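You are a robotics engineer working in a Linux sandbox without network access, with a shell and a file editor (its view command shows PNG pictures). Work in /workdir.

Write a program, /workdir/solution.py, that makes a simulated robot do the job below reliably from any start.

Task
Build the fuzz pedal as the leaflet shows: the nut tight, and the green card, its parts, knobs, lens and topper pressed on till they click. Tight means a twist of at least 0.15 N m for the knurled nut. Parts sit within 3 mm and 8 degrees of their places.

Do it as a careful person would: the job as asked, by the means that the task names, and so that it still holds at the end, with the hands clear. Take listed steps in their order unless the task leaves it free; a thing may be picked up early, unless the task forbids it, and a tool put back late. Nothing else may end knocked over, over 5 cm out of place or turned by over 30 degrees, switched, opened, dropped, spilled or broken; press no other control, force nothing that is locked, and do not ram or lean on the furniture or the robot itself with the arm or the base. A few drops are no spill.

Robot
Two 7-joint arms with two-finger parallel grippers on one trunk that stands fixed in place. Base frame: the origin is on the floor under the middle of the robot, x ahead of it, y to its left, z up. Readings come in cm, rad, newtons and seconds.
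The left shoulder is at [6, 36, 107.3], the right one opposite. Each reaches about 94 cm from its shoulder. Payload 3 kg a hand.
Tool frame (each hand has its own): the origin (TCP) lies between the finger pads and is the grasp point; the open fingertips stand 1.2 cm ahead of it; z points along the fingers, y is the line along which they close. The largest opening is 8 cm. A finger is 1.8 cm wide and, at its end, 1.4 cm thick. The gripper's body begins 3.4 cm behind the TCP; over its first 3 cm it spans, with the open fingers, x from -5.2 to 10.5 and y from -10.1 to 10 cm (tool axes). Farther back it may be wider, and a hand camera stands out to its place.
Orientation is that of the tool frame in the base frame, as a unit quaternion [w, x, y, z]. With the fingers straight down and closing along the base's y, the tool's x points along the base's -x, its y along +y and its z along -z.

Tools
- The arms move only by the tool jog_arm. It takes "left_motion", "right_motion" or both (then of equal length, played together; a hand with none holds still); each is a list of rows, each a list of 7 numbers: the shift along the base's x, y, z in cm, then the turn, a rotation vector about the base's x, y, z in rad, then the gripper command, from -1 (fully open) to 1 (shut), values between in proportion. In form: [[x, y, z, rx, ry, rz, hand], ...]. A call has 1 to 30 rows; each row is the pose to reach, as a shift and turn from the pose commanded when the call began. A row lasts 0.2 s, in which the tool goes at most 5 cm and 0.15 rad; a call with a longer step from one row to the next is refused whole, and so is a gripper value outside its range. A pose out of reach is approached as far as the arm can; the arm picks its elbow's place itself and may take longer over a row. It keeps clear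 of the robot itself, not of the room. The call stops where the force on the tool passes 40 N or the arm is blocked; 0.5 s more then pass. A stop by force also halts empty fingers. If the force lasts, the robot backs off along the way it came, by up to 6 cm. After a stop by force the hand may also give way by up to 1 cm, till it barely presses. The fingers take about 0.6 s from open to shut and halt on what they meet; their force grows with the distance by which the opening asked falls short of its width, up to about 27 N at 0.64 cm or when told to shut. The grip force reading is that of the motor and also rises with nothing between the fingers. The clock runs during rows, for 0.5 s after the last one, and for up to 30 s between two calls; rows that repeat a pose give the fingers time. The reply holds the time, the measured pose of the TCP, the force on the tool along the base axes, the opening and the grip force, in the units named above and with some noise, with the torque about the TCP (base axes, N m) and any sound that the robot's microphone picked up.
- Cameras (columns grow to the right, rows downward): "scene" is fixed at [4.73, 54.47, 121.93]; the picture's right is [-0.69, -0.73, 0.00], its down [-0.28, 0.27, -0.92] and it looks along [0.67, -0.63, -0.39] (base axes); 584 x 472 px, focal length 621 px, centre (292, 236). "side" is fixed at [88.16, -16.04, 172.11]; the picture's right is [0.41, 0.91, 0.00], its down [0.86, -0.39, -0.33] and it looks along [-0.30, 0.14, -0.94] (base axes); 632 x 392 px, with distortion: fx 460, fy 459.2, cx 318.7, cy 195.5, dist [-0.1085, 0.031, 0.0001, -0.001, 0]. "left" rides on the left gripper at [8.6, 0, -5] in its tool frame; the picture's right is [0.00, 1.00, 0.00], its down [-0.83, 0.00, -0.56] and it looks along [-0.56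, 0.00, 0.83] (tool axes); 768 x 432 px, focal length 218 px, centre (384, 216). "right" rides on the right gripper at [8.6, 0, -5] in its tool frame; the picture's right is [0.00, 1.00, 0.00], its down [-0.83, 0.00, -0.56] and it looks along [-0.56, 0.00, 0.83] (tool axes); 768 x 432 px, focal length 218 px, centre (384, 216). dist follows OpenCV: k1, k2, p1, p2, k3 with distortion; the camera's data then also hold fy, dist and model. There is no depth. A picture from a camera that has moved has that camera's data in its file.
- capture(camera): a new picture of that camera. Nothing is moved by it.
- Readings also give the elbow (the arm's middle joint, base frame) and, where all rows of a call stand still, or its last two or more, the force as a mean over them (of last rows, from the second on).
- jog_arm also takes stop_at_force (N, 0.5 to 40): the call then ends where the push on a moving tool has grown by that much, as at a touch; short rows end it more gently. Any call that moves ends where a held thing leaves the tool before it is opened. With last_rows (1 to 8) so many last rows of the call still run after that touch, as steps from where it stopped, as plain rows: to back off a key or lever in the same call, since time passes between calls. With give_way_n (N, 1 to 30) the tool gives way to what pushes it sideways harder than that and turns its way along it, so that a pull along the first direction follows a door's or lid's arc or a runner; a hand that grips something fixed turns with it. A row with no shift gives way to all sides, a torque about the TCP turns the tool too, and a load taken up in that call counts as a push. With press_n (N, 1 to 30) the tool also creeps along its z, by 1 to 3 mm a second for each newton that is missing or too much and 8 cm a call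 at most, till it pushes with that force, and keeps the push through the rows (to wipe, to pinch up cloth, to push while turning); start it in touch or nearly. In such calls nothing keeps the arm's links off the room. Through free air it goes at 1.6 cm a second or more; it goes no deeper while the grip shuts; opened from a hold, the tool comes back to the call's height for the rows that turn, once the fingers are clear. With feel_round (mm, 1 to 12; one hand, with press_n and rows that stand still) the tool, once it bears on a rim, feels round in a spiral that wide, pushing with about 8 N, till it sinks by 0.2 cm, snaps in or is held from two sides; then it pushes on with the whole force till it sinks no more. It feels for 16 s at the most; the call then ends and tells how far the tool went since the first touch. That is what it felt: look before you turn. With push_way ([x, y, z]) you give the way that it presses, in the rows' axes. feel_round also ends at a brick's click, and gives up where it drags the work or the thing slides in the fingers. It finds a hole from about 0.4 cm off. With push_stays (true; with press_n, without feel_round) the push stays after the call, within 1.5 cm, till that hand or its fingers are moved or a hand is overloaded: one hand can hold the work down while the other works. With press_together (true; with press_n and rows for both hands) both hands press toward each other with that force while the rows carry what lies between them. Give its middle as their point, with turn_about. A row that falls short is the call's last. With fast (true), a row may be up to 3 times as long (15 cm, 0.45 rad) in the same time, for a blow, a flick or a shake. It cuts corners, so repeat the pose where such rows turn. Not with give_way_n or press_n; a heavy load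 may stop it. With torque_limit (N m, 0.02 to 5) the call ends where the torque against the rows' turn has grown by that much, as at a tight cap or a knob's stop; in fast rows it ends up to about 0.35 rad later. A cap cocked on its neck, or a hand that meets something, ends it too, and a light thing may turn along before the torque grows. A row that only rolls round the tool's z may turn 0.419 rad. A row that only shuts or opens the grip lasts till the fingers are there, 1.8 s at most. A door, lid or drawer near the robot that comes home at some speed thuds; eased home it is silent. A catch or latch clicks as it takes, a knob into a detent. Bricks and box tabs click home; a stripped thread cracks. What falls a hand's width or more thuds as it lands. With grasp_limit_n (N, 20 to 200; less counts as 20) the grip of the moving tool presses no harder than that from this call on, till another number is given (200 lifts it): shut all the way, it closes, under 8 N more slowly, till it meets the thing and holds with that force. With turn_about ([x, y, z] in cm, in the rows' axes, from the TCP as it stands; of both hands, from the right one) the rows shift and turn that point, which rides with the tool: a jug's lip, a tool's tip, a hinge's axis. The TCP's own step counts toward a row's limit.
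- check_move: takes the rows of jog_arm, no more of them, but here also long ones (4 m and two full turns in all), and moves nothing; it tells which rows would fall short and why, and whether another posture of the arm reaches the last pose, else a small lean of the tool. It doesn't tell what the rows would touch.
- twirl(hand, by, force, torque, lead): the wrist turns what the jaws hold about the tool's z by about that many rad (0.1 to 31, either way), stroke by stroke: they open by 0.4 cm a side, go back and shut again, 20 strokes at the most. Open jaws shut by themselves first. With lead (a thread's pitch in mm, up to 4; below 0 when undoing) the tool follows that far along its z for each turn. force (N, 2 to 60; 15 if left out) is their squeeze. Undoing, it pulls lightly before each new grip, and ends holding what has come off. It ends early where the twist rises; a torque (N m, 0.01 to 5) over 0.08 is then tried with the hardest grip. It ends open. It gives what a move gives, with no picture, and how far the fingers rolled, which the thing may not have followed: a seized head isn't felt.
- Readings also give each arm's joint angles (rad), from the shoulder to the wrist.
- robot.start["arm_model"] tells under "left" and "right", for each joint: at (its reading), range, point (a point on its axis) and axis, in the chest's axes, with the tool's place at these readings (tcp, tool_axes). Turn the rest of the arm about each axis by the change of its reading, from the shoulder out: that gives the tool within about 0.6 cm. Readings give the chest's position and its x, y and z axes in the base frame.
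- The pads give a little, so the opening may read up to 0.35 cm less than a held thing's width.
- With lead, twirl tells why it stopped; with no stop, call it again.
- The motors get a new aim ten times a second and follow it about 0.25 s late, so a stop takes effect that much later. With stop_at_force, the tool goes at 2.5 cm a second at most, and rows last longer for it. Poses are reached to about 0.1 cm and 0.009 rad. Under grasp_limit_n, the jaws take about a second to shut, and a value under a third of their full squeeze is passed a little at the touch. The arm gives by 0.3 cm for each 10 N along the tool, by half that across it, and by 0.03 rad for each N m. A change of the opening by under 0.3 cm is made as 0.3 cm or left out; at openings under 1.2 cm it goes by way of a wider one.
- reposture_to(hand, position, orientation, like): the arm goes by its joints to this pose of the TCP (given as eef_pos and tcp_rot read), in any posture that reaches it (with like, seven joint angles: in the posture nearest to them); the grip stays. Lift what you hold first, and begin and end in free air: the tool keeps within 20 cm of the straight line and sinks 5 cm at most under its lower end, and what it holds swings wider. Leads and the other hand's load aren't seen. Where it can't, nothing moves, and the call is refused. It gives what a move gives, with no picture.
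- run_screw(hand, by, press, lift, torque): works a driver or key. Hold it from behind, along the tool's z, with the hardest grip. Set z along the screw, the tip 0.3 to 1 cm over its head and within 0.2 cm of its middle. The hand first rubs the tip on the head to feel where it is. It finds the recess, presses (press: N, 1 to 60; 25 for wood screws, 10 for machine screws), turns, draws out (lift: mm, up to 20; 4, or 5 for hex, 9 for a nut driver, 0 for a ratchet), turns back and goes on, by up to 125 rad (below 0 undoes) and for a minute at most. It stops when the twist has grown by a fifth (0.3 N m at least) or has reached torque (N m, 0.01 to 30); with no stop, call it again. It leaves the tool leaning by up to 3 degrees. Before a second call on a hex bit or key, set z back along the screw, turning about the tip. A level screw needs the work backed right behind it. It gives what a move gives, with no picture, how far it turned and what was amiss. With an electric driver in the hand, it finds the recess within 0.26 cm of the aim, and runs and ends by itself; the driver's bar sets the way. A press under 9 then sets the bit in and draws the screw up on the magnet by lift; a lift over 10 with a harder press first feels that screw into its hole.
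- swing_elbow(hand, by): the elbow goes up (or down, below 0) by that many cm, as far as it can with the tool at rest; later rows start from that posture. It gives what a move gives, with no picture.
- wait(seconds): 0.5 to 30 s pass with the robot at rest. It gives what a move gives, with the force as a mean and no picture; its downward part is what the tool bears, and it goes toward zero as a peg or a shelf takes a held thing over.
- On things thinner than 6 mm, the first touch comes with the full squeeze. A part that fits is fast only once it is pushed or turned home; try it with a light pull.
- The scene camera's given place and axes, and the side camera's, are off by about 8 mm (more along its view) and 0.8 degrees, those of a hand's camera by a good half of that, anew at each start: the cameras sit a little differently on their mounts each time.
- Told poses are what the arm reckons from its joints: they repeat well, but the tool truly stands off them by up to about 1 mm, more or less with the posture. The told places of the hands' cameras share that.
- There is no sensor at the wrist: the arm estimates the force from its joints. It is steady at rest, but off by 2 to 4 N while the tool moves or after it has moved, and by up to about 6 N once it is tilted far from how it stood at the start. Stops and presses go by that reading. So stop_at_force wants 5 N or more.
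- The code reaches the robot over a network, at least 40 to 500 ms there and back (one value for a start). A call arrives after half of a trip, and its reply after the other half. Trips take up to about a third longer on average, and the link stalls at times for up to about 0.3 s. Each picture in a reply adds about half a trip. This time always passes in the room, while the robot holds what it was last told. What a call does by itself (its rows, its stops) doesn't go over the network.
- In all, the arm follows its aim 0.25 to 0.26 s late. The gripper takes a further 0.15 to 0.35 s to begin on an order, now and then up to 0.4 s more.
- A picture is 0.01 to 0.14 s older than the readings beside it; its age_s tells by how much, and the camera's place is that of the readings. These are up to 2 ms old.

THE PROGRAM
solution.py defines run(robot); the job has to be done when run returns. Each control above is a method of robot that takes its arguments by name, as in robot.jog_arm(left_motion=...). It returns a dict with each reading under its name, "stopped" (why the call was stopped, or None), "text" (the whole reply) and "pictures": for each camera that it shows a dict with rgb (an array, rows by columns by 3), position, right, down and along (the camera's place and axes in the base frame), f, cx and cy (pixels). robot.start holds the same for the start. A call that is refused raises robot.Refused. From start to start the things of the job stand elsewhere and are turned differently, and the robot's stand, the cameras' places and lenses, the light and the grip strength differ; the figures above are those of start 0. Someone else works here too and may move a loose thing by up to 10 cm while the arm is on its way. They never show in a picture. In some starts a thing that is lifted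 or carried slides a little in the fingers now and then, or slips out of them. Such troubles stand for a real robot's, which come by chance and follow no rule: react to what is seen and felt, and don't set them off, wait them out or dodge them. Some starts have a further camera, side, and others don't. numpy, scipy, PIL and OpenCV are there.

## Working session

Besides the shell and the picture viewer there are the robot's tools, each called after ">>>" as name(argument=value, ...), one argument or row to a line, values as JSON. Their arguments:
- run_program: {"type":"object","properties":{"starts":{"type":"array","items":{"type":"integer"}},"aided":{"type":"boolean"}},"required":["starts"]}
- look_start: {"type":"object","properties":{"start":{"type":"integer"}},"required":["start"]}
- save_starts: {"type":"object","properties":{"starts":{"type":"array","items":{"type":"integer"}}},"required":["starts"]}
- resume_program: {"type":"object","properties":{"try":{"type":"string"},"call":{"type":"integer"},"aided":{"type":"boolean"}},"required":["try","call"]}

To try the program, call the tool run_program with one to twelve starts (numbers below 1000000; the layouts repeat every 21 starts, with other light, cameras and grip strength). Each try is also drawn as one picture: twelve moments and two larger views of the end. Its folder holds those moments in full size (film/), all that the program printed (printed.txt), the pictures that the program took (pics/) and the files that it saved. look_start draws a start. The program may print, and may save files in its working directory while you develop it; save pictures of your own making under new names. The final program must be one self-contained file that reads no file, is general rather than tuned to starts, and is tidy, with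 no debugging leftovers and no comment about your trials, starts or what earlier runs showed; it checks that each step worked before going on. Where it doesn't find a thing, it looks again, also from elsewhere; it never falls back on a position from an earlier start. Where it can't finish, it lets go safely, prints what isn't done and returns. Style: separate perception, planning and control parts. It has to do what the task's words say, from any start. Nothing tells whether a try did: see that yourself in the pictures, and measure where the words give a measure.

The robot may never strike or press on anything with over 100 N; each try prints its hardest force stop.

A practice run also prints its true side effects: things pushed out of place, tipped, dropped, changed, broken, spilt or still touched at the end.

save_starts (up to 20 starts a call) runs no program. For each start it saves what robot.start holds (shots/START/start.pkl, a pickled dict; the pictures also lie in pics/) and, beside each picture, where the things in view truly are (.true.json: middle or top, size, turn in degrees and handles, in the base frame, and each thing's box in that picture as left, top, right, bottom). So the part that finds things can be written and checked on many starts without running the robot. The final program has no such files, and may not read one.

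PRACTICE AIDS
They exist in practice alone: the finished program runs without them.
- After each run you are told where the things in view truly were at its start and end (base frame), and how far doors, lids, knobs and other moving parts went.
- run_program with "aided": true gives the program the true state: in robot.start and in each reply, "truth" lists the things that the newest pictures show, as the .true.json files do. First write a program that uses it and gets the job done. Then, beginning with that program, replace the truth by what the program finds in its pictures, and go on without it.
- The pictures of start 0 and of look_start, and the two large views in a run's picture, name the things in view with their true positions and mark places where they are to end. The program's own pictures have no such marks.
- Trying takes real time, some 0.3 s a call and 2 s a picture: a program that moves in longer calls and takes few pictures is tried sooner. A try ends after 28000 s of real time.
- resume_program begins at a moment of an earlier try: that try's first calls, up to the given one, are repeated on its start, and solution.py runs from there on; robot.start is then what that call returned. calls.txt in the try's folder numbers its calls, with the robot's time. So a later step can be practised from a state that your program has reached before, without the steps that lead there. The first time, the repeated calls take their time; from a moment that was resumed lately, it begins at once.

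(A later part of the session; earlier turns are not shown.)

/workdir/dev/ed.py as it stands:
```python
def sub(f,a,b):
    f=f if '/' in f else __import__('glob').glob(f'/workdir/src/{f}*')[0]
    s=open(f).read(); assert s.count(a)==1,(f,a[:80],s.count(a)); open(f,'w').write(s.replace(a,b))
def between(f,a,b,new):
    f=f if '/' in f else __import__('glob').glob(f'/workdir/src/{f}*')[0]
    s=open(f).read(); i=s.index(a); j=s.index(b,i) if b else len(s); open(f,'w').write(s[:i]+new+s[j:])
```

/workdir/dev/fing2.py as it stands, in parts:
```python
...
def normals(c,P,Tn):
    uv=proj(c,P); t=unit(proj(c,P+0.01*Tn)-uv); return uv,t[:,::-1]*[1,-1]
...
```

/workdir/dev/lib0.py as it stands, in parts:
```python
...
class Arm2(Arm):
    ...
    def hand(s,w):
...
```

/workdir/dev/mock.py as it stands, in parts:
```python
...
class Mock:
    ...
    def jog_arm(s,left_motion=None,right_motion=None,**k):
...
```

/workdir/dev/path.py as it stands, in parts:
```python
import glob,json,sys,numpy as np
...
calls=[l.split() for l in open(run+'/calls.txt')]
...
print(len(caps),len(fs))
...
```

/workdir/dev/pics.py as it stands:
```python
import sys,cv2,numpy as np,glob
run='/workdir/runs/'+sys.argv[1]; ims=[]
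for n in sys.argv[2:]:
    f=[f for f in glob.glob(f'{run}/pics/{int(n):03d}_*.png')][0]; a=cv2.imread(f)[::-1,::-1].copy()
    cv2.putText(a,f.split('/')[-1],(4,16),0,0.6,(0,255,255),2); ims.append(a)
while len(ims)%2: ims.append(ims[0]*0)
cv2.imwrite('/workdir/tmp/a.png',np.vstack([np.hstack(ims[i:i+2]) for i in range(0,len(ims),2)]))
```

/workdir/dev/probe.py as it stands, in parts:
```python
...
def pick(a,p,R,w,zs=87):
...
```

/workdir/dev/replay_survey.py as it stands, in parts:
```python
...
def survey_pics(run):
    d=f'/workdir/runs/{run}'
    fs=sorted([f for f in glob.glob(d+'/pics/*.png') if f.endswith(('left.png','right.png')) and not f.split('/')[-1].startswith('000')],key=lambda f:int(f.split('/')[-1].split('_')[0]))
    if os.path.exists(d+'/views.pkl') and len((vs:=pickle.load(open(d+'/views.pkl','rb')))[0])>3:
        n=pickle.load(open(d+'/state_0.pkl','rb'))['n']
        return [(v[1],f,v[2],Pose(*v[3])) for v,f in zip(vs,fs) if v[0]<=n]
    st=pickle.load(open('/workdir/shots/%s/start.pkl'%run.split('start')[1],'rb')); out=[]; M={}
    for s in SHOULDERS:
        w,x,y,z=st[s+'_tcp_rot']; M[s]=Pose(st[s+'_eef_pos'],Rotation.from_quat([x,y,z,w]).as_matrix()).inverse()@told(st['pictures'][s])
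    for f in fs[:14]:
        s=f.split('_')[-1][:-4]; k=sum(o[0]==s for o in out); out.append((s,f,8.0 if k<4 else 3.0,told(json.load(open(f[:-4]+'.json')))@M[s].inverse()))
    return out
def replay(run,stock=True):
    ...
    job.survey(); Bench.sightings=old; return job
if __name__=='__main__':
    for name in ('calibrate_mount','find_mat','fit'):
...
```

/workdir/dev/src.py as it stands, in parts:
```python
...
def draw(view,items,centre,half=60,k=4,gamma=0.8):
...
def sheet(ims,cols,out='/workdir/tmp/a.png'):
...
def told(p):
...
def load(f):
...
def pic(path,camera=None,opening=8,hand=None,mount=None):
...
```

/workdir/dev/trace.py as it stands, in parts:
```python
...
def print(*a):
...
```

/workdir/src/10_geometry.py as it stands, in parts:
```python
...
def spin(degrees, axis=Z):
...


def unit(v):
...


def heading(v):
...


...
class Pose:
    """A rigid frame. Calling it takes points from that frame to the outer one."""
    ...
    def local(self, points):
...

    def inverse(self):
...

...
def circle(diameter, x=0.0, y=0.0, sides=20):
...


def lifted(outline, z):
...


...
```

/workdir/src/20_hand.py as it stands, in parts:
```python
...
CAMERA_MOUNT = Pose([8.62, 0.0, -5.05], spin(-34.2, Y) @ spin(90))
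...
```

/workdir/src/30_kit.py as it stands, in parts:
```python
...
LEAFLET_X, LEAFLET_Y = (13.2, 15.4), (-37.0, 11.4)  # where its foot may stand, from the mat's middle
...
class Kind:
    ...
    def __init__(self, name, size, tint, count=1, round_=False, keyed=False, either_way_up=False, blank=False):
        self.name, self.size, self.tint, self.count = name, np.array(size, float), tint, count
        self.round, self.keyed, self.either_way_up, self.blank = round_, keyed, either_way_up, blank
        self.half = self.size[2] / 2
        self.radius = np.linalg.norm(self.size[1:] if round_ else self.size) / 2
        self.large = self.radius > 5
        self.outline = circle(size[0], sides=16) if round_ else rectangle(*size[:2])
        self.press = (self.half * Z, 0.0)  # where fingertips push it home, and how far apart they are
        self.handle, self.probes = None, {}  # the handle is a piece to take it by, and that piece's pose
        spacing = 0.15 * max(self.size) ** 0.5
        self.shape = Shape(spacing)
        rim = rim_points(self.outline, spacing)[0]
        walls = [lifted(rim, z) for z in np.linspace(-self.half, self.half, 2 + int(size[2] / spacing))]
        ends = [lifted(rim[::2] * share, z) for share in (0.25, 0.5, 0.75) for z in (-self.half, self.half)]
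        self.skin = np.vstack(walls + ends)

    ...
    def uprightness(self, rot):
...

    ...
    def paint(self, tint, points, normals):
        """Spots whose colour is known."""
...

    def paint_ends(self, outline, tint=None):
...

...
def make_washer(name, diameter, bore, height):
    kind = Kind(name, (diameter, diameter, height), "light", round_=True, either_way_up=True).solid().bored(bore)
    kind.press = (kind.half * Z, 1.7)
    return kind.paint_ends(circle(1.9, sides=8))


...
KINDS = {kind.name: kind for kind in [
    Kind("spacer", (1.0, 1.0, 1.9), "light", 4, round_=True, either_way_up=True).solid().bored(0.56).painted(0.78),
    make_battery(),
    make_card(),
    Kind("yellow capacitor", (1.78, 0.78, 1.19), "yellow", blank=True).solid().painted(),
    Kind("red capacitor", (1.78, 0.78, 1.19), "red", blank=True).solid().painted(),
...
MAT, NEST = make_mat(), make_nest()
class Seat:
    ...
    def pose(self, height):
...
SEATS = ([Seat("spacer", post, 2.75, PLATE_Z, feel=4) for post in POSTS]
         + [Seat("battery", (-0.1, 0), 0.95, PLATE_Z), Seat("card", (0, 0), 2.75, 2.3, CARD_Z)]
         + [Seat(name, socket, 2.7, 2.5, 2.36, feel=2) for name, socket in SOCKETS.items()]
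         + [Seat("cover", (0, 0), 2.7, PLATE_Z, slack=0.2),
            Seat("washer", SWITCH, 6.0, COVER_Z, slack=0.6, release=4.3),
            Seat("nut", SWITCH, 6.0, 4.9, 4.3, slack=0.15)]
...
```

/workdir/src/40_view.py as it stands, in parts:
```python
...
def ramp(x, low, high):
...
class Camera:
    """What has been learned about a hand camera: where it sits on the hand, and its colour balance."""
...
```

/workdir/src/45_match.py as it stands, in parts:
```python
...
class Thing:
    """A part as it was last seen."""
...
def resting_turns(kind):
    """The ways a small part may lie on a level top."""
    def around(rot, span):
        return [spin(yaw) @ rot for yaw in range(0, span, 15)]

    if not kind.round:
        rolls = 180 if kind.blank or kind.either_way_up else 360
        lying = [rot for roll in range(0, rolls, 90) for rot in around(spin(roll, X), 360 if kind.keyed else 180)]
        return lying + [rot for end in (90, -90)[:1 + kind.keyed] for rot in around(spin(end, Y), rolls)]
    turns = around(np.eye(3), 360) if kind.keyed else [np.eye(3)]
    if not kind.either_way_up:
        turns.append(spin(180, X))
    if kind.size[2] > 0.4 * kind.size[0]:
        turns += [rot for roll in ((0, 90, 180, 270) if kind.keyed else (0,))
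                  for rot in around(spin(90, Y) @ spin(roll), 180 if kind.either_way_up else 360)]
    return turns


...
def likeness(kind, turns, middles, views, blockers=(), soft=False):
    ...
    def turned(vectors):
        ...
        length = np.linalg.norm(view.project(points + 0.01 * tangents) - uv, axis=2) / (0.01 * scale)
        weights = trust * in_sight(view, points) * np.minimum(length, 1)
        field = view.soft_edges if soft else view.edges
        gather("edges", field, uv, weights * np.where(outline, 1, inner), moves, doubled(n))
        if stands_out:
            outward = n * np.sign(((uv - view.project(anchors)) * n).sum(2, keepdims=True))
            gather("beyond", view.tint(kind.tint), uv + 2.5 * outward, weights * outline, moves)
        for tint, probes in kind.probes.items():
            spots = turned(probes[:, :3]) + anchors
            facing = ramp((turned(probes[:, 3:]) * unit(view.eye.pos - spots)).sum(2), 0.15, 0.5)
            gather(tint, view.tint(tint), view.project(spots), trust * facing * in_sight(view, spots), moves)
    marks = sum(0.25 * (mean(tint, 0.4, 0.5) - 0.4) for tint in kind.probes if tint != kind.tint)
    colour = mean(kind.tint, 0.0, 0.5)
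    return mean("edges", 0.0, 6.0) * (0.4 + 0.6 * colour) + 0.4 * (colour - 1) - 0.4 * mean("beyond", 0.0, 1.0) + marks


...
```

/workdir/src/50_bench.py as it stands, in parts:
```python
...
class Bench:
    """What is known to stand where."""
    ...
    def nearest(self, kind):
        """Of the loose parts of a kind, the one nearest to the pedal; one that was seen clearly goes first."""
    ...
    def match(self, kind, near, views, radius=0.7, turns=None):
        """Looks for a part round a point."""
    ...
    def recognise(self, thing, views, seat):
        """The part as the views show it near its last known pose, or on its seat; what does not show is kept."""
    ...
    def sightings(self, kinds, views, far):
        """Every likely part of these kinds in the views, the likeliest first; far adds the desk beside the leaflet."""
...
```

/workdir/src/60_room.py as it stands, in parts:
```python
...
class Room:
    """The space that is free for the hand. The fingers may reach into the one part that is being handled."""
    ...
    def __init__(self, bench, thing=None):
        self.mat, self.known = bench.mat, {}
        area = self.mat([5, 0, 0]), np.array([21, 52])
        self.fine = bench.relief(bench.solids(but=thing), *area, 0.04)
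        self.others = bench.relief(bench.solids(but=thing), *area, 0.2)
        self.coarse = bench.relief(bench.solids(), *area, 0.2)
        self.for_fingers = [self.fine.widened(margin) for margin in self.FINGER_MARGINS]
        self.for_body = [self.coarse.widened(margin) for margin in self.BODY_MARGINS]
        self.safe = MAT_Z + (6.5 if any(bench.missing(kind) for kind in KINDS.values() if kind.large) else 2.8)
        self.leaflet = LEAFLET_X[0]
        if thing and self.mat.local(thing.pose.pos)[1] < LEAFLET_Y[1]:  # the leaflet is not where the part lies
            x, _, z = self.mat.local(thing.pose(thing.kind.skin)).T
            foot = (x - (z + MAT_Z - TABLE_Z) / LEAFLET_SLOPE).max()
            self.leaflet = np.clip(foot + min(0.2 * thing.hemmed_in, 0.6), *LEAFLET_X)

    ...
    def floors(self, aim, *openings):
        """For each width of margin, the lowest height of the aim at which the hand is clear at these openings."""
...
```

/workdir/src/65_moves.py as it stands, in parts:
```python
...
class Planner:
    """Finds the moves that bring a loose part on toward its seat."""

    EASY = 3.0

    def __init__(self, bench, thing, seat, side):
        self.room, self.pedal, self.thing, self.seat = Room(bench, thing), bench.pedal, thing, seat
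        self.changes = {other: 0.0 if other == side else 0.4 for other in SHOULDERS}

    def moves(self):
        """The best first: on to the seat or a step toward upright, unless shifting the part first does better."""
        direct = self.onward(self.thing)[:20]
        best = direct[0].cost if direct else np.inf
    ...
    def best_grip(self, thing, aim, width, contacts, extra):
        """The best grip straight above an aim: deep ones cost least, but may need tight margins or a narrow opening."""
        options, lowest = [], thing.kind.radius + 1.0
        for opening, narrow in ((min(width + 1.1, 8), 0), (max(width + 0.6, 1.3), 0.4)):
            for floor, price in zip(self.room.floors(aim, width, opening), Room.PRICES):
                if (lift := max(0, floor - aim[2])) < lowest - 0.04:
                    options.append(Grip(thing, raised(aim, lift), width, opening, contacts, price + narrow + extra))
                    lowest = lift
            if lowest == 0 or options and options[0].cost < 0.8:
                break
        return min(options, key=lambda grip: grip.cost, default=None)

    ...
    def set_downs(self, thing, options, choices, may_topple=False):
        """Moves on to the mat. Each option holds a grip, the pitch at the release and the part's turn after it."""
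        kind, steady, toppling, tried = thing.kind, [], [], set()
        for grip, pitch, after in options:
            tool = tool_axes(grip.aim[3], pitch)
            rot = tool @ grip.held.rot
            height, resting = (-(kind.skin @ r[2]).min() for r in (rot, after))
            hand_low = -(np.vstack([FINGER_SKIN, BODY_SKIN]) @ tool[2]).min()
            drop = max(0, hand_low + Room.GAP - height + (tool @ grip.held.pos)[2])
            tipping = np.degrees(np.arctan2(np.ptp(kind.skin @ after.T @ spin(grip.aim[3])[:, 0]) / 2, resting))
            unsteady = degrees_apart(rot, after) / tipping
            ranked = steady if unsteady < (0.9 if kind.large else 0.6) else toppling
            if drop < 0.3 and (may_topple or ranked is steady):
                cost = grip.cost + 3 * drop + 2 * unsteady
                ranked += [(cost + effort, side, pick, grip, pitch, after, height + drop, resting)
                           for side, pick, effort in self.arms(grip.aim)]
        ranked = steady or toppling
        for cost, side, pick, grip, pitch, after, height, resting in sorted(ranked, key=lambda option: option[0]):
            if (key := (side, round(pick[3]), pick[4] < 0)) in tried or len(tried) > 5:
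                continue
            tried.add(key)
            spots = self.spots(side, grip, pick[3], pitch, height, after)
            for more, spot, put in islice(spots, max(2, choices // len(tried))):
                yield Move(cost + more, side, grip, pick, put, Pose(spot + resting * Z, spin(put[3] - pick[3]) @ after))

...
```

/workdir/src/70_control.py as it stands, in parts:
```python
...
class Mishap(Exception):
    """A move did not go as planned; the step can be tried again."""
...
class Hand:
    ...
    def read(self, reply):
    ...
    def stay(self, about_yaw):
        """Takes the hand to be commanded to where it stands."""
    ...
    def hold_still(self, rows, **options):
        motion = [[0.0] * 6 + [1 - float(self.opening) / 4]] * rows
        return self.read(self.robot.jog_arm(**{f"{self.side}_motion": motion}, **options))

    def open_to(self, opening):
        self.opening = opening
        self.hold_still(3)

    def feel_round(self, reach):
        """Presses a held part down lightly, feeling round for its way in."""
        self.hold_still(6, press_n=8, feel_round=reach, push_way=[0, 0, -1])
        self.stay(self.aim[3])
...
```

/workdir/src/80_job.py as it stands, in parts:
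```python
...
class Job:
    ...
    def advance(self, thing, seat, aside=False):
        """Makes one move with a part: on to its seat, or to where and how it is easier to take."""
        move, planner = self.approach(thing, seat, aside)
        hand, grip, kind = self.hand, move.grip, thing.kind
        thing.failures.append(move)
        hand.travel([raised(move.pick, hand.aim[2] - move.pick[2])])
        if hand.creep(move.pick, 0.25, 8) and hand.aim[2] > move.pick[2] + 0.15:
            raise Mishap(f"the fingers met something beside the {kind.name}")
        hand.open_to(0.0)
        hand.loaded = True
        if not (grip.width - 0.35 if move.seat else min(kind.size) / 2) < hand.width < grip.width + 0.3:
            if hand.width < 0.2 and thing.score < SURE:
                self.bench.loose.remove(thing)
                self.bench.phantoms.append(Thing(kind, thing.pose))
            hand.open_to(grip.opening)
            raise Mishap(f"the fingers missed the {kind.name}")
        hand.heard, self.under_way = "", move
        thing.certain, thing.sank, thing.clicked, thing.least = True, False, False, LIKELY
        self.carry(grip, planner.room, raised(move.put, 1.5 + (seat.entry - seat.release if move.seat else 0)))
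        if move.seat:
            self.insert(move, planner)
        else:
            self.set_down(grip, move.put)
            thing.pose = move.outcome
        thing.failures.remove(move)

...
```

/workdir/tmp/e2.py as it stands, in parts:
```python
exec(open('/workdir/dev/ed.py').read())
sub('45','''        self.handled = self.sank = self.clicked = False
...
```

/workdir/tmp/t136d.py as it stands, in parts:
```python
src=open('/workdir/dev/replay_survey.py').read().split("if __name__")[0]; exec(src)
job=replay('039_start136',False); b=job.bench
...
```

```bash
cd /workdir && cat > dev/unaided.py <<'EOF'
# views of an unaided, untraced run: U=unaided('043_start154'); U.view(502); U.job.bench
exec(open('/workdir/dev/replay_survey.py').read().split("if __name__")[0])
def survey_pics(run):
    d=f'/workdir/runs/{run}'
    fs=sorted([f for f in glob.glob(d+'/pics/*.png') if f.endswith(('left.png','right.png')) and not f.split('/')[-1].startswith('000')],key=lambda f:int(f.split('/')[-1].split('_')[0]))
    out=[]
    for f in fs[:14]:
        s=f.split('_')[-1][:-4]; k=sum(o[0]==s for o in out); out.append((s,f,8.0 if k<4 else 3.0,told(json.load(open(f[:-4]+'.json')))@CAMERA_MOUNT.inverse()))
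    return out
class unaided:
    def __init__(s,run):
        s.run=run; f=f'/workdir/tmp/un_{run}.pkl'; P=lambda p:(p.pos,p.rot)
        if not os.path.exists(f):
            j=replay(run); b=j.bench
            pickle.dump((P(b.mat),P(b.pedal),[(t.kind.name,P(t.pose),t.score) for t in b.loose],{k:(P(h.camera.mount),h.camera.gain) for k,h in j.hands.items()}),open(f,'wb'))
        m,p,l,c=pickle.load(open(f,'rb')); s.bench=b=Bench(Pose(*m)); b.pedal=Pose(*p); b.loose=[Thing(KINDS[n],Pose(*q),sc) for n,q,sc in l]; s.C={}
        for k,(mo,g) in c.items(): s.C[k]=Camera(); s.C[k].mount=Pose(*mo); s.C[k].gain=g
    def view(s,n,opening=8):
        f=glob.glob(f'/workdir/runs/{s.run}/pics/{n:03d}_*.png')[0]; return pic(f,s.C[f.split('_')[-1][:-4]],opening)
    def upto(s,k):
        b=s.bench; b.fitted=[Thing(x.kind,x.pose(x.home or x.rest)) for x in SEATS[:k]]
        for x in SEATS[:k]:
            t=b.nearest(x.kind)
            if t: b.loose.remove(t)
        return b
EOF
cat > tmp/t154.py <<'EOF'
exec(open('/workdir/dev/unaided.py').read())
U=unaided('043_start154'); B=U.upto(11); k=KINDS['nut']; seat=SEATS[11]
for t in B.loose: print(t.kind.name,B.mat.local(t.pose.pos),round(t.pose.tilt),round(t.score,2))
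nut=B.nearest(k); vs=[U.view(484),U.view(489,3.7)]; s=B.recognise(nut,vs,seat); print(s.score,s.pose.tilt); nut.pose=s.pose
for m in islice(Planner(B,nut,seat,'right').moves(),5): print(m.side,round(m.cost,2),m.pick.round(1),m.put.round(1),m.outcome.pos,round(m.outcome.tilt))
ims=[]
for ns,near in (((502,),(48.2,-21)),((502,505),(48.2,-21)),((4487,4490),(48,-17.1)),((4490,4495),(48,-17.1)),((4487,),(48,-17.1))):
    vs=[U.view(n) for n in ns]
    for th in (B.recognise(Thing(k,Pose([*near,77.3],spin(90,Y))),vs,seat),B.match(k,np.array([*near,76.]),vs,.8)):
        print(ns,round(th.score,2),th.pose.pos,round(th.pose.tilt),round(heading(th.pose.rot[:,2])))
    ims+=[draw(v,[(k.shape,th.pose)],th.pose.pos,40,4) for v in vs]
sheet(ims,4)
EOF
python3 tmp/t154.py
```

```text
nut [-10.983 -27.386   0.12 ] 38 0.76
knob [  8.793 -26.69    0.731] 0 0.66
topper [-11.79   -3.289  -0.483] 0 0.64
knob [-11.609 -21.484  -0.288] 0 0.54
knob [ -5.213 -25.897   0.715] 0 0.53
lens [ -5.015 -32.875   0.512] 0 0.45
0.5922827333789517 38.04707832895513
right 2.23 [ 42.8 -39.5  76.9   0.6  20. ] [ 49.  -26.7  77.6 -29.4 -32. ] [ 49.679 -27.071  77.299] 90
right 2.22 [ 42.8 -39.5  76.9   0.6  20. ] [ 53.5 -29.7  77.6 -29.4 -32. ] [ 54.181 -30.068  77.299] 90
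right 2.24 [ 42.8 -39.5  76.9   0.6  20. ] [ 47.8 -21.8  77.6  60.6 -32. ] [ 48.176 -21.071  77.299] 90
right 1.63 [ 42.8 -39.5  76.9   0.6  20. ] [ 47.8 -24.9  77.6 -59.4 -32. ] [ 48.179 -25.571  77.299] 90
right 1.59 [ 42.8 -39.5  76.9   0.6  20. ] [ 47.8 -30.9  77.6 -59.4 -32. ] [ 48.182 -31.571  77.299] 90
(502,) 0.02 [ 48.119 -20.903  77.285] 55 -2
(502,) -0.09 [ 48.684 -21.094  76.39 ] 0 -89
(502, 505) -0.05 [ 48.13  -20.932  77.297] 90 0
(502, 505) -0.12 [ 48.162 -20.645  76.388] 0 -25
(4487, 4490) 0.13 [ 48.675 -17.426  76.385] 0 33
(4487, 4490) 0.13 [ 48.675 -17.426  76.385] 0 33
(4490, 4495) 0.11 [ 48.03  -17.09   77.301] 90 2
(4490, 4495) 0.05 [ 48.438 -16.663  76.69 ] 0 -98
(4487,) 0.13 [ 48.675 -17.426  76.385] 0 33
(4487,) 0.13 [ 48.675 -17.426  76.385] 0 33
```

View /workdir/tmp/a.png

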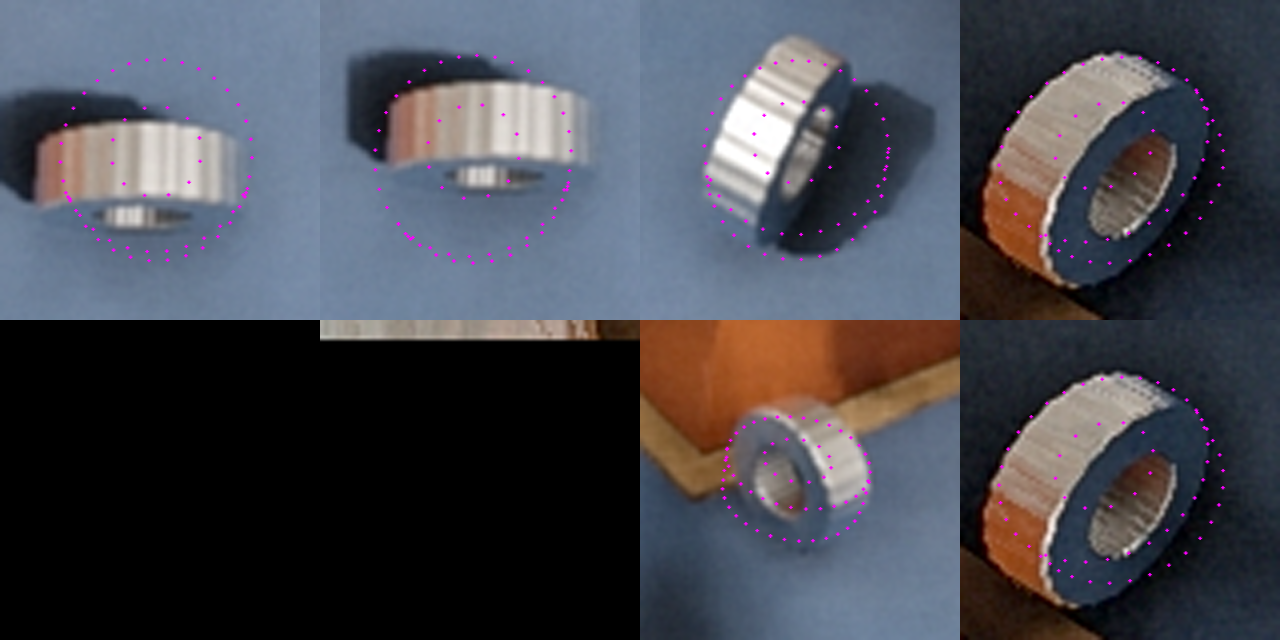

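```bash
cd /workdir && cat > tmp/e3.py <<'EOF'
exec(open('/workdir/dev/ed.py').read())
sub('30','''        self.handle, self.probes = None, {}  # the handle is a piece to take it by, and that piece's pose
''','''        self.handle, self.probes = None, {}  # the handle is a piece to take it by, and that piece's pose
        self.mirroring = False  # whether it shows its colour only where it mirrors the ceiling
''')
sub('30','''    kind.press = (kind.half * Z, 1.7)
    return kind.paint_ends(circle(1.9, sides=8))
''','''    kind.press, kind.mirroring = (kind.half * Z, 1.7), True
    for spot in circle(diameter, sides=24) if height > 0.5 else ():
        kind.paint("light", lifted([spot], 0), unit(np.append(spot, 0)))
    return kind.paint_ends(circle(1.9, sides=8))
''')
sub('45','kind.size[2] > 0.4 * kind.size[0]','kind.size[2] > 0.25 * kind.size[0]')
sub('45','''            spots = turned(probes[:, :3]) + anchors
            facing = ramp((turned(probes[:, 3:]) * unit(view.eye.pos - spots)).sum(2), 0.15, 0.5)
''','''            spots, normals = turned(probes[:, :3]) + anchors, turned(probes[:, 3:])
            toward = unit(view.eye.pos - spots)
            squareness = (normals * toward).sum(2)
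            facing = ramp(squareness, 0.15, 0.5)
            if kind.mirroring:
                facing *= ramp(2 * squareness * normals[..., 2] - toward[..., 2], -0.1, 0.2)
''')
sub('65','''        kind, steady, toppling, tried = thing.kind, [], [], set()
''','''        kind, steady, toppling, tried = thing.kind, [], [], set()
        most_upright = max((kind.uprightness(after) for _, _, after in options), default=1)
''')
sub('65','''                cost = grip.cost + 3 * drop + 2 * unsteady
''','''                cost = grip.cost + 3 * drop + 2 * unsteady + 3 * (most_upright - kind.uprightness(after))
''')
sub('60','''        if thing and self.mat.local(thing.pose.pos)[1] < LEAFLET_Y[1]:  # the leaflet is not where the part lies
            x, _, z = self.mat.local(thing.pose(thing.kind.skin)).T
''','''        if thing and thing.certain and self.mat.local(thing.pose.pos)[1] < LEAFLET_Y[1]:
            x, _, z = self.mat.local(thing.pose(thing.kind.skin)).T  # the leaflet is not where the part lies
''')
EOF
python3 tmp/e3.py; python3 tmp/t154.py
```

```text
nut [-10.983 -27.386   0.12 ] 38 0.76
knob [  8.793 -26.69    0.731] 0 0.66
topper [-11.79   -3.289  -0.483] 0 0.64
knob [-11.609 -21.484  -0.288] 0 0.54
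knob [ -5.213 -25.897   0.715] 0 0.53
lens [ -5.015 -32.875   0.512] 0 0.45
0.5907156992359127 38.04707832895513
right 1.71 [ 42.7 -39.5  77.3   0.6   0. ] [ 48.5 -27.1  77.7   0.6  38. ] [ 48.179 -27.071  76.39 ] 0
right 1.73 [ 42.7 -39.5  77.3   0.6   0. ] [ 51.5 -31.6  77.7   0.6  38. ] [ 51.182 -31.57   76.39 ] 0
right 1.8 [ 42.7 -39.5  77.3   0.6   0. ] [ 48.5 -24.2  77.7 -29.4  38. ] [ 48.178 -24.071  76.39 ] 0
right 1.77 [ 42.7 -39.5  77.3   0.6   0. ] [ 48.5 -26.9  77.7  30.6  38. ] [ 48.179 -27.071  76.39 ] 0
right 1.79 [ 42.7 -39.5  77.3   0.6   0. ] [ 48.5 -30.2  77.7 -29.4  38. ] [ 48.181 -30.071  76.39 ] 0
(502,) 0.34 [ 48.13  -20.912  77.301] 90 0
(502,) 0.3 [ 48.126 -20.913  77.306] 90 0
(502, 505) 0.4 [ 48.13  -20.932  77.297] 90 0
(502, 505) 0.37 [ 48.128 -20.928  77.287] 90 0
(4487, 4490) 0.55 [ 48.075 -17.061  77.315] 90 0
(4487, 4490) 0.55 [ 48.075 -17.061  77.315] 90 0
(4490, 4495) 0.25 [ 48.03  -17.09   77.301] 90 2
(4490, 4495) 0.22 [ 48.044 -17.353  77.302] 90 169
(4487,) 0.57 [ 48.084 -17.066  77.305] 90 0
(4487,) 0.55 [ 48.075 -17.061  77.315] 90 0
```

View /workdir/tmp/a.png

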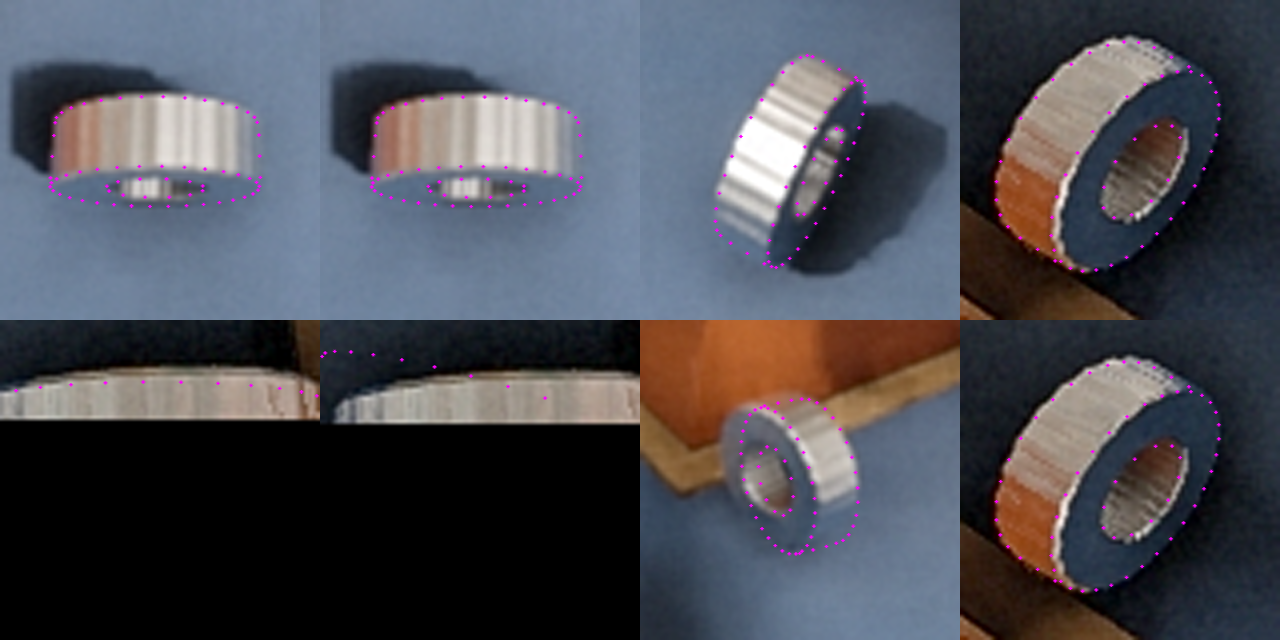

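```bash
cd /workdir && cat > tmp/t154b.py <<'EOF'
exec(open('/workdir/dev/unaided.py').read())
U=unaided('043_start154'); B=U.upto(11); k=KINDS['nut']; seat=SEATS[11]
B.loose.remove(B.nearest(k))
vs=[U.view(n,8 if i<3 else 3) for i,n in enumerate((535,538,541,544,547,550))]
t0=time.time()
for t in B.sightings([k],vs,True)[:6]: print(t.pose.pos,round(t.pose.tilt),round(t.score,2))
print(time.time()-t0)
for p in ((48.13,-20.93,77.3),(48.05,-17.07,77.3)):
    th=Thing(k,Pose(p,spin(90,Y)),.6); B.loose.append(th)
    for i in range(4):
        m=next(Planner(B,th,seat,'right').moves(),None)
        if not m: print('none'); break
        print(m.side,round(m.cost,2),round(m.grip.width,2),m.pick.round(1),m.put.round(1),m.outcome.pos,round(m.outcome.tilt)); th.pose=m.outcome
        if m.seat: break
    B.loose.remove(th)
EOF
python3 tmp/t154b.py; cat dev/t_rank.py; python3 dev/path.py 043_start155 715 800
```

```text
[ 48.146 -20.939  77.319] 90 0.55
[ 43.404 -12.689  77.267] 90 0.29
[ 41.995 -31.226  76.297] 90 0.2
[ 65.223 -16.637  76.13 ] 56 0.18
[ 68.878 -13.499  76.302] 90 0.13
[ 68.54  -27.356  76.301] 90 0.12
8.607002258300781
right 1.55 2.6 [ 47.6 -20.9  77.7   0.  -15. ] [ 48.3 -21.2  77.6 -60.   51. ] [ 48.176 -21.071  76.39 ] 180
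right 0.29 2.58 [ 48.2 -21.1  77.3  45.    0. ] [ 50.  -12.1  82.2  45.    0. ] [ 49.972 -12.069  81.29 ] 180
right 0.18 0.78 [ 48.  -17.1  77.8  90.    0. ] [ 51.2 -21.1  77.8  90.    0. ] [ 51.176 -21.07   77.3  ] 90
left 2.44 2.6 [  50.4  -21.1   77.9 -180.    45. ] [  49.9  -28.2   77.6 -120.   -32. ] [ 49.68  -28.571  76.39 ] 180
right 0.29 2.58 [ 49.7 -28.6  77.3  30.    0. ] [ 50.  -12.1  82.2  30.    0. ] [ 49.972 -12.069  81.29 ] 180
# survey sightings: score of each true part against the best false one
exec(open('/workdir/dev/src.py').read()); exec(open('/workdir/dev/cases.py').read())
if os.environ.get('X'): exec(open(os.environ['X']).read())
def surveys():
    for d in sorted(glob.glob('/workdir/runs/0[2-9]*_start*/state_0.pkl')):
        run=d.split('/')[-2]
        if not any(run.startswith(r) for r in os.environ.get('R','023,027').split(',')): continue
        V=run_views(run); B=run_bench(run,0); st=int(run.split('start')[1])%21; T=[]
        for f in glob.glob(f'/workdir/shots/{st}/pics/*.true.json')+glob.glob(f'/workdir/shots/{st+21}/pics/*.true.json'):
            j=__import__('json').load(open(f)); j=j['things'] if isinstance(j,dict) else j
            T+=[t for t in j if not any(np.linalg.norm(np.subtract(t['centre'],u['centre']))<.3 for u in T)]
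        yield run,[V[n] for n in V.list if n<=B.n][2:],T,B
if __name__=='__main__':
  names=sys.argv[1].split(','); R={n:[] for n in names}
  for run,S,T,B in surveys():
    B.loose=[t for t in B.loose if t.kind.radius>5]
    for n in names:
        k=KINDS[n]; F=B.sightings([k],S,False); mine=[np.array(t['centre']) for t in T if n.split()[-1] in t['name']]; others=[np.array(t['centre']) for t in T]
        true=[max([f.score for f in F if np.linalg.norm(f.pose.pos-c)<.6],default=-1) for c in mine]
        false=[f for f in F if all(np.linalg.norm((f.pose.pos-c)[:2])>.9 for c in others)][:1]
        R[n].append((min(true,default=1),false[0].score if false else -1))
        if R[n][-1][0]<max(.2,R[n][-1][1]+.1): print(' ',run,n,np.round(true,2),[(round(f.score,2),B.pedal.local(f.pose.pos).round(1).tolist()) for f in false],flush=True)
  for n in names: r=np.array(R[n]); print(n,'true',np.percentile(r[:,0],[0,10,50]).round(2),'false',np.percentile(r[:,1],[50,90,100]).round(2),'wrong',(r[:,0]<r[:,1]).sum())
160 160
739 1563.3 798_left [55.4, -27.0, 87.3] -> [49.1, -26.9]
745 1575.9 804_right [55.4, -35.4, 86.5] -> [53.6, -28.4]
760 1604.0 819_right [51.4, -26.7, 87.3] -> [57.7, -26.8]
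765 1611.3 825_right [53.6, -35.7, 86.6] -> [53.4, -28.5]
770 1622.1 830_right [63.7, -22.3, 89.0] -> [63.8, -13.4]
786 1669.4 846_right [51.4, -26.8, 87.7] -> [57.9, -26.9]
789 1674.8 849_right [55.8, -31.2, 87.7] -> [49.1, -19.4]
794 1682.3 854_right [47.2, -21.1, 86.6] -> [52.4, -26.1]
799 1693.8 859_right [57.6, -7.2, 89.0] -> [63.9, -13.3]
```

```bash
cd /workdir && python3 dev/path.py 043_start155 690 740; python3 - <<'EOF'
L=[l.split() for l in open('/workdir/runs/043_start155/calls.txt')]
print(' '.join(f"{x[3][:3] if x[3]!='capture' else 'PIC'+x[0]}:{float(x[1])-float(L[k-1][1]):.1f}" for k,x in list(enumerate(L))[735:812]))
EOF
python3 dev/pics.py 043_start155 798 804 819 825 830 846; (R=036,037,038,041 timeout 500 python3 dev/t_rank.py nut,washer > tmp/rank.txt 2>&1 &)
```

```text
160 160
739 1563.3 798_left [55.4, -27.0, 87.3] -> [49.1, -26.9]
jog:1.2 jog:5.6 jog:2.4 PIC739:0.1 jog:6.0 jog:2.0 che:0.2 che:0.1 jog:4.2 PIC745:0.1 jog:1.7 jog:4.8 jog:1.1 jog:0.7 jog:2.1 jog:3.0 jog:1.4 jog:1.7 jog:1.4 jog:1.2 jog:3.9 rep:2.1 che:0.3 jog:2.6 PIC760:0.1 che:0.7 che:0.1 jog:1.2 jog:5.2 PIC765:0.1 jog:1.7 jog:4.8 jog:1.2 jog:3.0 PIC770:0.1 jog:1.5 jog:1.4 jog:8.7 jog:8.2 jog:7.4 jog:3.3 jog:2.3 jog:1.9 jog:1.7 jog:1.4 jog:1.2 jog:3.7 rep:1.6 che:0.3 jog:2.6 PIC786:0.1 che:0.5 jog:4.8 PIC789:0.1 che:0.7 che:0.2 jog:5.1 jog:1.4 PIC794:0.1 jog:1.7 jog:4.8 jog:1.8 jog:3.1 PIC799:0.1 jog:1.5 jog:3.6 jog:1.6 jog:1.6 che:0.3 jog:2.0 PIC806:0.1 che:0.3 jog:4.4 PIC809:0.1 che:1.3 jog:1.6 jog:4.5
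```

View /workdir/tmp/a.png

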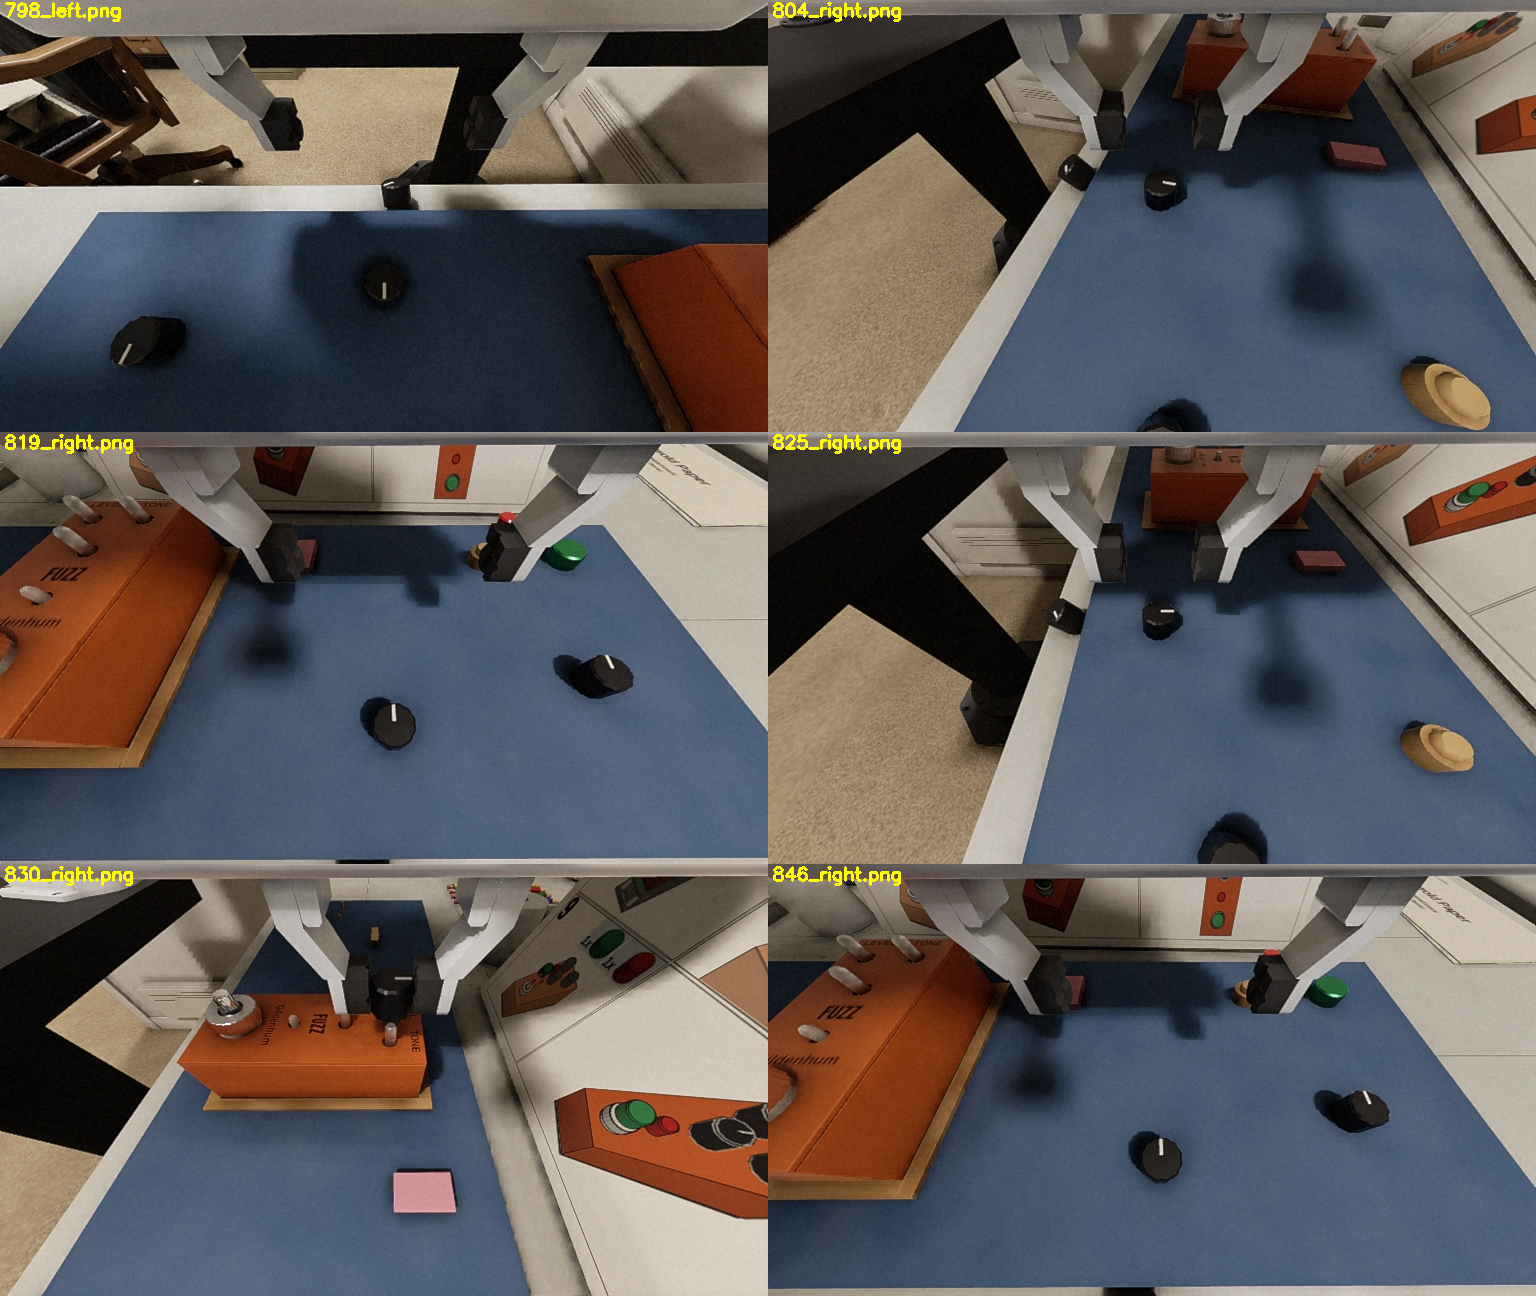

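```bash
cd /workdir && grep -h -B1 "jog 8 " runs/04[12]_*/trace.txt runs/03[678]_*/trace.txt | grep -v "^--" | cut -c1-120 | head -40; grep -c "FIT\|MAT" runs/04[12]_*/trace.txt | awk -F: '{s+=$2} END {print s}'; grep -h -B2 "40 N" runs/0[34]*/trace.txt | cut -c1-170 | head -40; cat tmp/rank.txt
```

```text
[731]  MAT r c0.8 d0.70 p0.0 w1.30 (-12.14,-17.72,0.45)y2p-10 > (-6.33,-13.46,1.51)y2p2  TRUE d[-0.1, -0.0, -0.0] y176 t
[733]     jog 8 (-12.09,-17.73,0.42) F [-2.0, -1.0, 0.0] w2.41  the force on the tool passed its limit at 40 N (the read
[421]  MAT r c1.6 d0.73 p0.3 w1.26 (11.78,-13.92,1.16)y14p-27 > (2.63,-13.57,2.18)y10p-27  TRUE d[0.1, 0.1, 0.0] y108 t9
[423]     jog 8 (11.82,-13.81,2.00) F [-1.0, 1.0, 1.0] w2.31  touch   
[262]  MAT r c3.2 d0.48 p0.5 w1.24 (11.85,-13.72,0.96)y18p-27 > (0.46,-16.36,1.58)y18p23  TRUE d[-0.0, -0.1, 0.0] y108 t
[264]     jog 8 (11.81,-13.62,2.23) F [-0.0, 3.0, 2.0] w2.33  touch   
[278]  MAT r c5.2 d0.21 p0.8 w1.62 (12.00,-13.54,0.59)y2p-27 > (0.25,-11.99,1.56)y2p20  TRUE d[-0.0, -0.1, 0.0] y108 t90
[280]     jog 8 (12.01,-13.50,1.15) F [-0.0, 1.0, 2.0] w2.73  touch   
[293]  MAT r c5.9 d0.23 p0.8 w1.62 (11.94,-13.58,0.60)y183p35 > (0.22,-13.49,1.49)y182p-12  TRUE d[-0.0, -0.1, 0.0] y108
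[295]     jog 8 (11.94,-13.55,1.05) F [0.0, 1.0, 2.0] w2.75  touch   
[311]  MAT l c6.9 d0.22 p0.8 w1.62 (11.97,-13.57,0.60)y-178p35 > (0.19,-11.89,1.49)y-148p-12  TRUE d[-0.1, -0.1, 0.0] y1
[313]     jog 8 (12.00,-13.64,0.86) F [1.0, -2.0, -1.0] w2.7  touch   
[328]  MAT r c7.6 d0.19 p2.8 w1.91 (11.97,-13.44,0.60)y167p35 > (3.15,-13.53,1.59)y167p-7  TRUE d[-0.1, -0.1, 0.0] y108 
[330]     jog 8 (11.92,-13.43,1.65) F [0.0, 2.0, 3.0] w3.02  touch   
[228]  FIT r c0.5 d0.73 p0.0 w4.62 (1.32,-14.40,1.93)y27p0 > (-0.10,0.00,2.22)y90p0  TRUE d[-0.7, 1.3, 0.0] y117 t0
[230]     jog 8 (1.29,-14.40,2.96) F [-2.0, 0.0, 0.0] w5.71  touch   
[273]  FIT r c0.7 d0.76 p0.0 w4.63 (2.14,-14.09,1.99)y27p0 > (-0.10,0.75,2.22)y90p0  TRUE d[-0.7, 1.3, -0.0] y117 t0
[275]     jog 8 (2.10,-14.10,2.98) F [-1.0, -0.0, 2.0] w5.75  touch   
[286]  MAT r c0.4 d0.71 p0.0 w4.63 (1.49,-14.41,1.36)y27p0 > (1.50,-15.00,1.33)y87p0  TRUE d[-0.8, 1.3, -0.0] y117 t0
[288]     jog 8 (1.54,-14.44,2.96) F [-2.0, -1.0, 1.0] w5.75  touch   
[354]  FIT r c0.5 d0.73 p0.0 w4.63 (1.54,-14.84,1.94)y57p0 > (-0.10,0.00,2.22)y90p0  TRUE d[-1.2, 0.7, 0.0] y147 t0
[356]     jog 8 (1.57,-14.86,2.93) F [-1.0, 0.0, 1.0] w5.71  touch   
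[400]  FIT r c0.7 d0.76 p0.0 w4.63 (1.95,-14.19,1.94)y56p0 > (-0.10,0.75,2.22)y90p0  TRUE d[-1.2, 0.8, 0.0] y146 t0
[402]     jog 8 (2.01,-14.15,2.93) F [-2.0, 0.0, 1.0] w5.71  touch   
[414]  MAT r c0.3 d0.72 p0.0 w4.63 (1.57,-14.83,1.32)y56p0 > (1.50,-15.00,1.35)y86p0  TRUE d[-1.3, 0.8, 0.0] y146 t0
[416]     jog 8 (1.65,-14.78,2.95) F [0.0, -0.0, 1.0] w5.71  touch   
[428]  MAT r c0.6 d0.75 p0.0 w4.63 (1.50,-14.86,1.45)y56p-10 > (1.49,-15.08,1.49)y86p-10  TRUE d[-1.2, 0.8, 0.0] y146 t0
[430]     jog 8 (1.53,-14.87,3.07) F [-1.0, -0.0, 2.0] w5.71  touch   
420
[721]  see lens (-11.80,-17.69,-0.48) yaw4 t0 s0.58 v1  TRUE d[-0.0, -0.0, -0.0] y176 t0
[731]  MAT r c0.8 d0.70 p0.0 w1.30 (-12.14,-17.72,0.45)y2p-10 > (-6.33,-13.46,1.51)y2p2  TRUE d[-0.1, -0.0, -0.0] y176 t0
[733]     jog 8 (-12.09,-17.73,0.42) F [-2.0, -1.0, 0.0] w2.41  the force on the tool passed its limit at 40 N (the readings are from after the stop)   [0.2, 0.6, -0.0, 2
```

```bash
cd /workdir && cat > tmp/e4.py <<'EOF'
exec(open('/workdir/dev/ed.py').read())
sub('70','''        motion = [[0.0] * 6 + [1 - float(self.opening) / 4]] * rows
        return self.read(self.robot.jog_arm(**{f"{self.side}_motion": motion}, **options))

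    def open_to(self, opening):
        self.opening = opening
        self.hold_still(3)
''','''        motion = [[0.0] * 6 + [1 - float(self.opening) / 4]] * rows
        return self.read(self.robot.jog_arm(**{f"{self.side}_motion": motion}, **options))["stopped"]

    def open_to(self, opening):
        """Moves the fingers alone. Returns whether that went without a stop."""
        self.opening = opening
        if stopped := self.hold_still(3):
            self.stay(self.aim[3])
        return not stopped
''')
sub('80','''        hand.open_to(0.0)
        hand.loaded = True
''','''        if not hand.open_to(0.0):
            hand.open_to(grip.opening)
            raise Mishap(f"the fingers caught on something beside the {kind.name}")
        hand.loaded = True
''')
sub('65','''            for floor, price in zip(self.room.floors(aim, width, opening), Room.PRICES):
''','''            floors = self.room.floors(aim, width, opening)
            for floor, price in zip((floors[0] + Room.GAP, *floors), (-self.ROOMY, *Room.PRICES)):
''')
sub('65','''    EASY = 3.0
''','''    EASY = 3.0  # a move that costs less needs no shift before it
    ROOMY = 0.15  # what a double gap under the fingertips is worth
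''')
EOF
python3 tmp/e4.py; grep -h "   jog  " runs/04[12]_*/trace.txt runs/03[678]_*/trace.txt | cut -d' ' -f2- | sed 's/([^)]*) F \[[^]]*\] w[0-9.]*//' | sort | uniq -c | sort -rn | head; sleep 200; cat tmp/rank.txt
```

```text
     12     jog    the held thing left the tool   
      3     jog   snap None   
```

```bash
cd /workdir && sleep 120; cat tmp/rank.txt; pgrep -fa t_rank
```

```text
nut true [0.48 0.58 0.76] false [0.24 0.31 0.35] wrong 0
washer true [0.91 0.94 1.05] false [0.11 0.14 0.18] wrong 0
```

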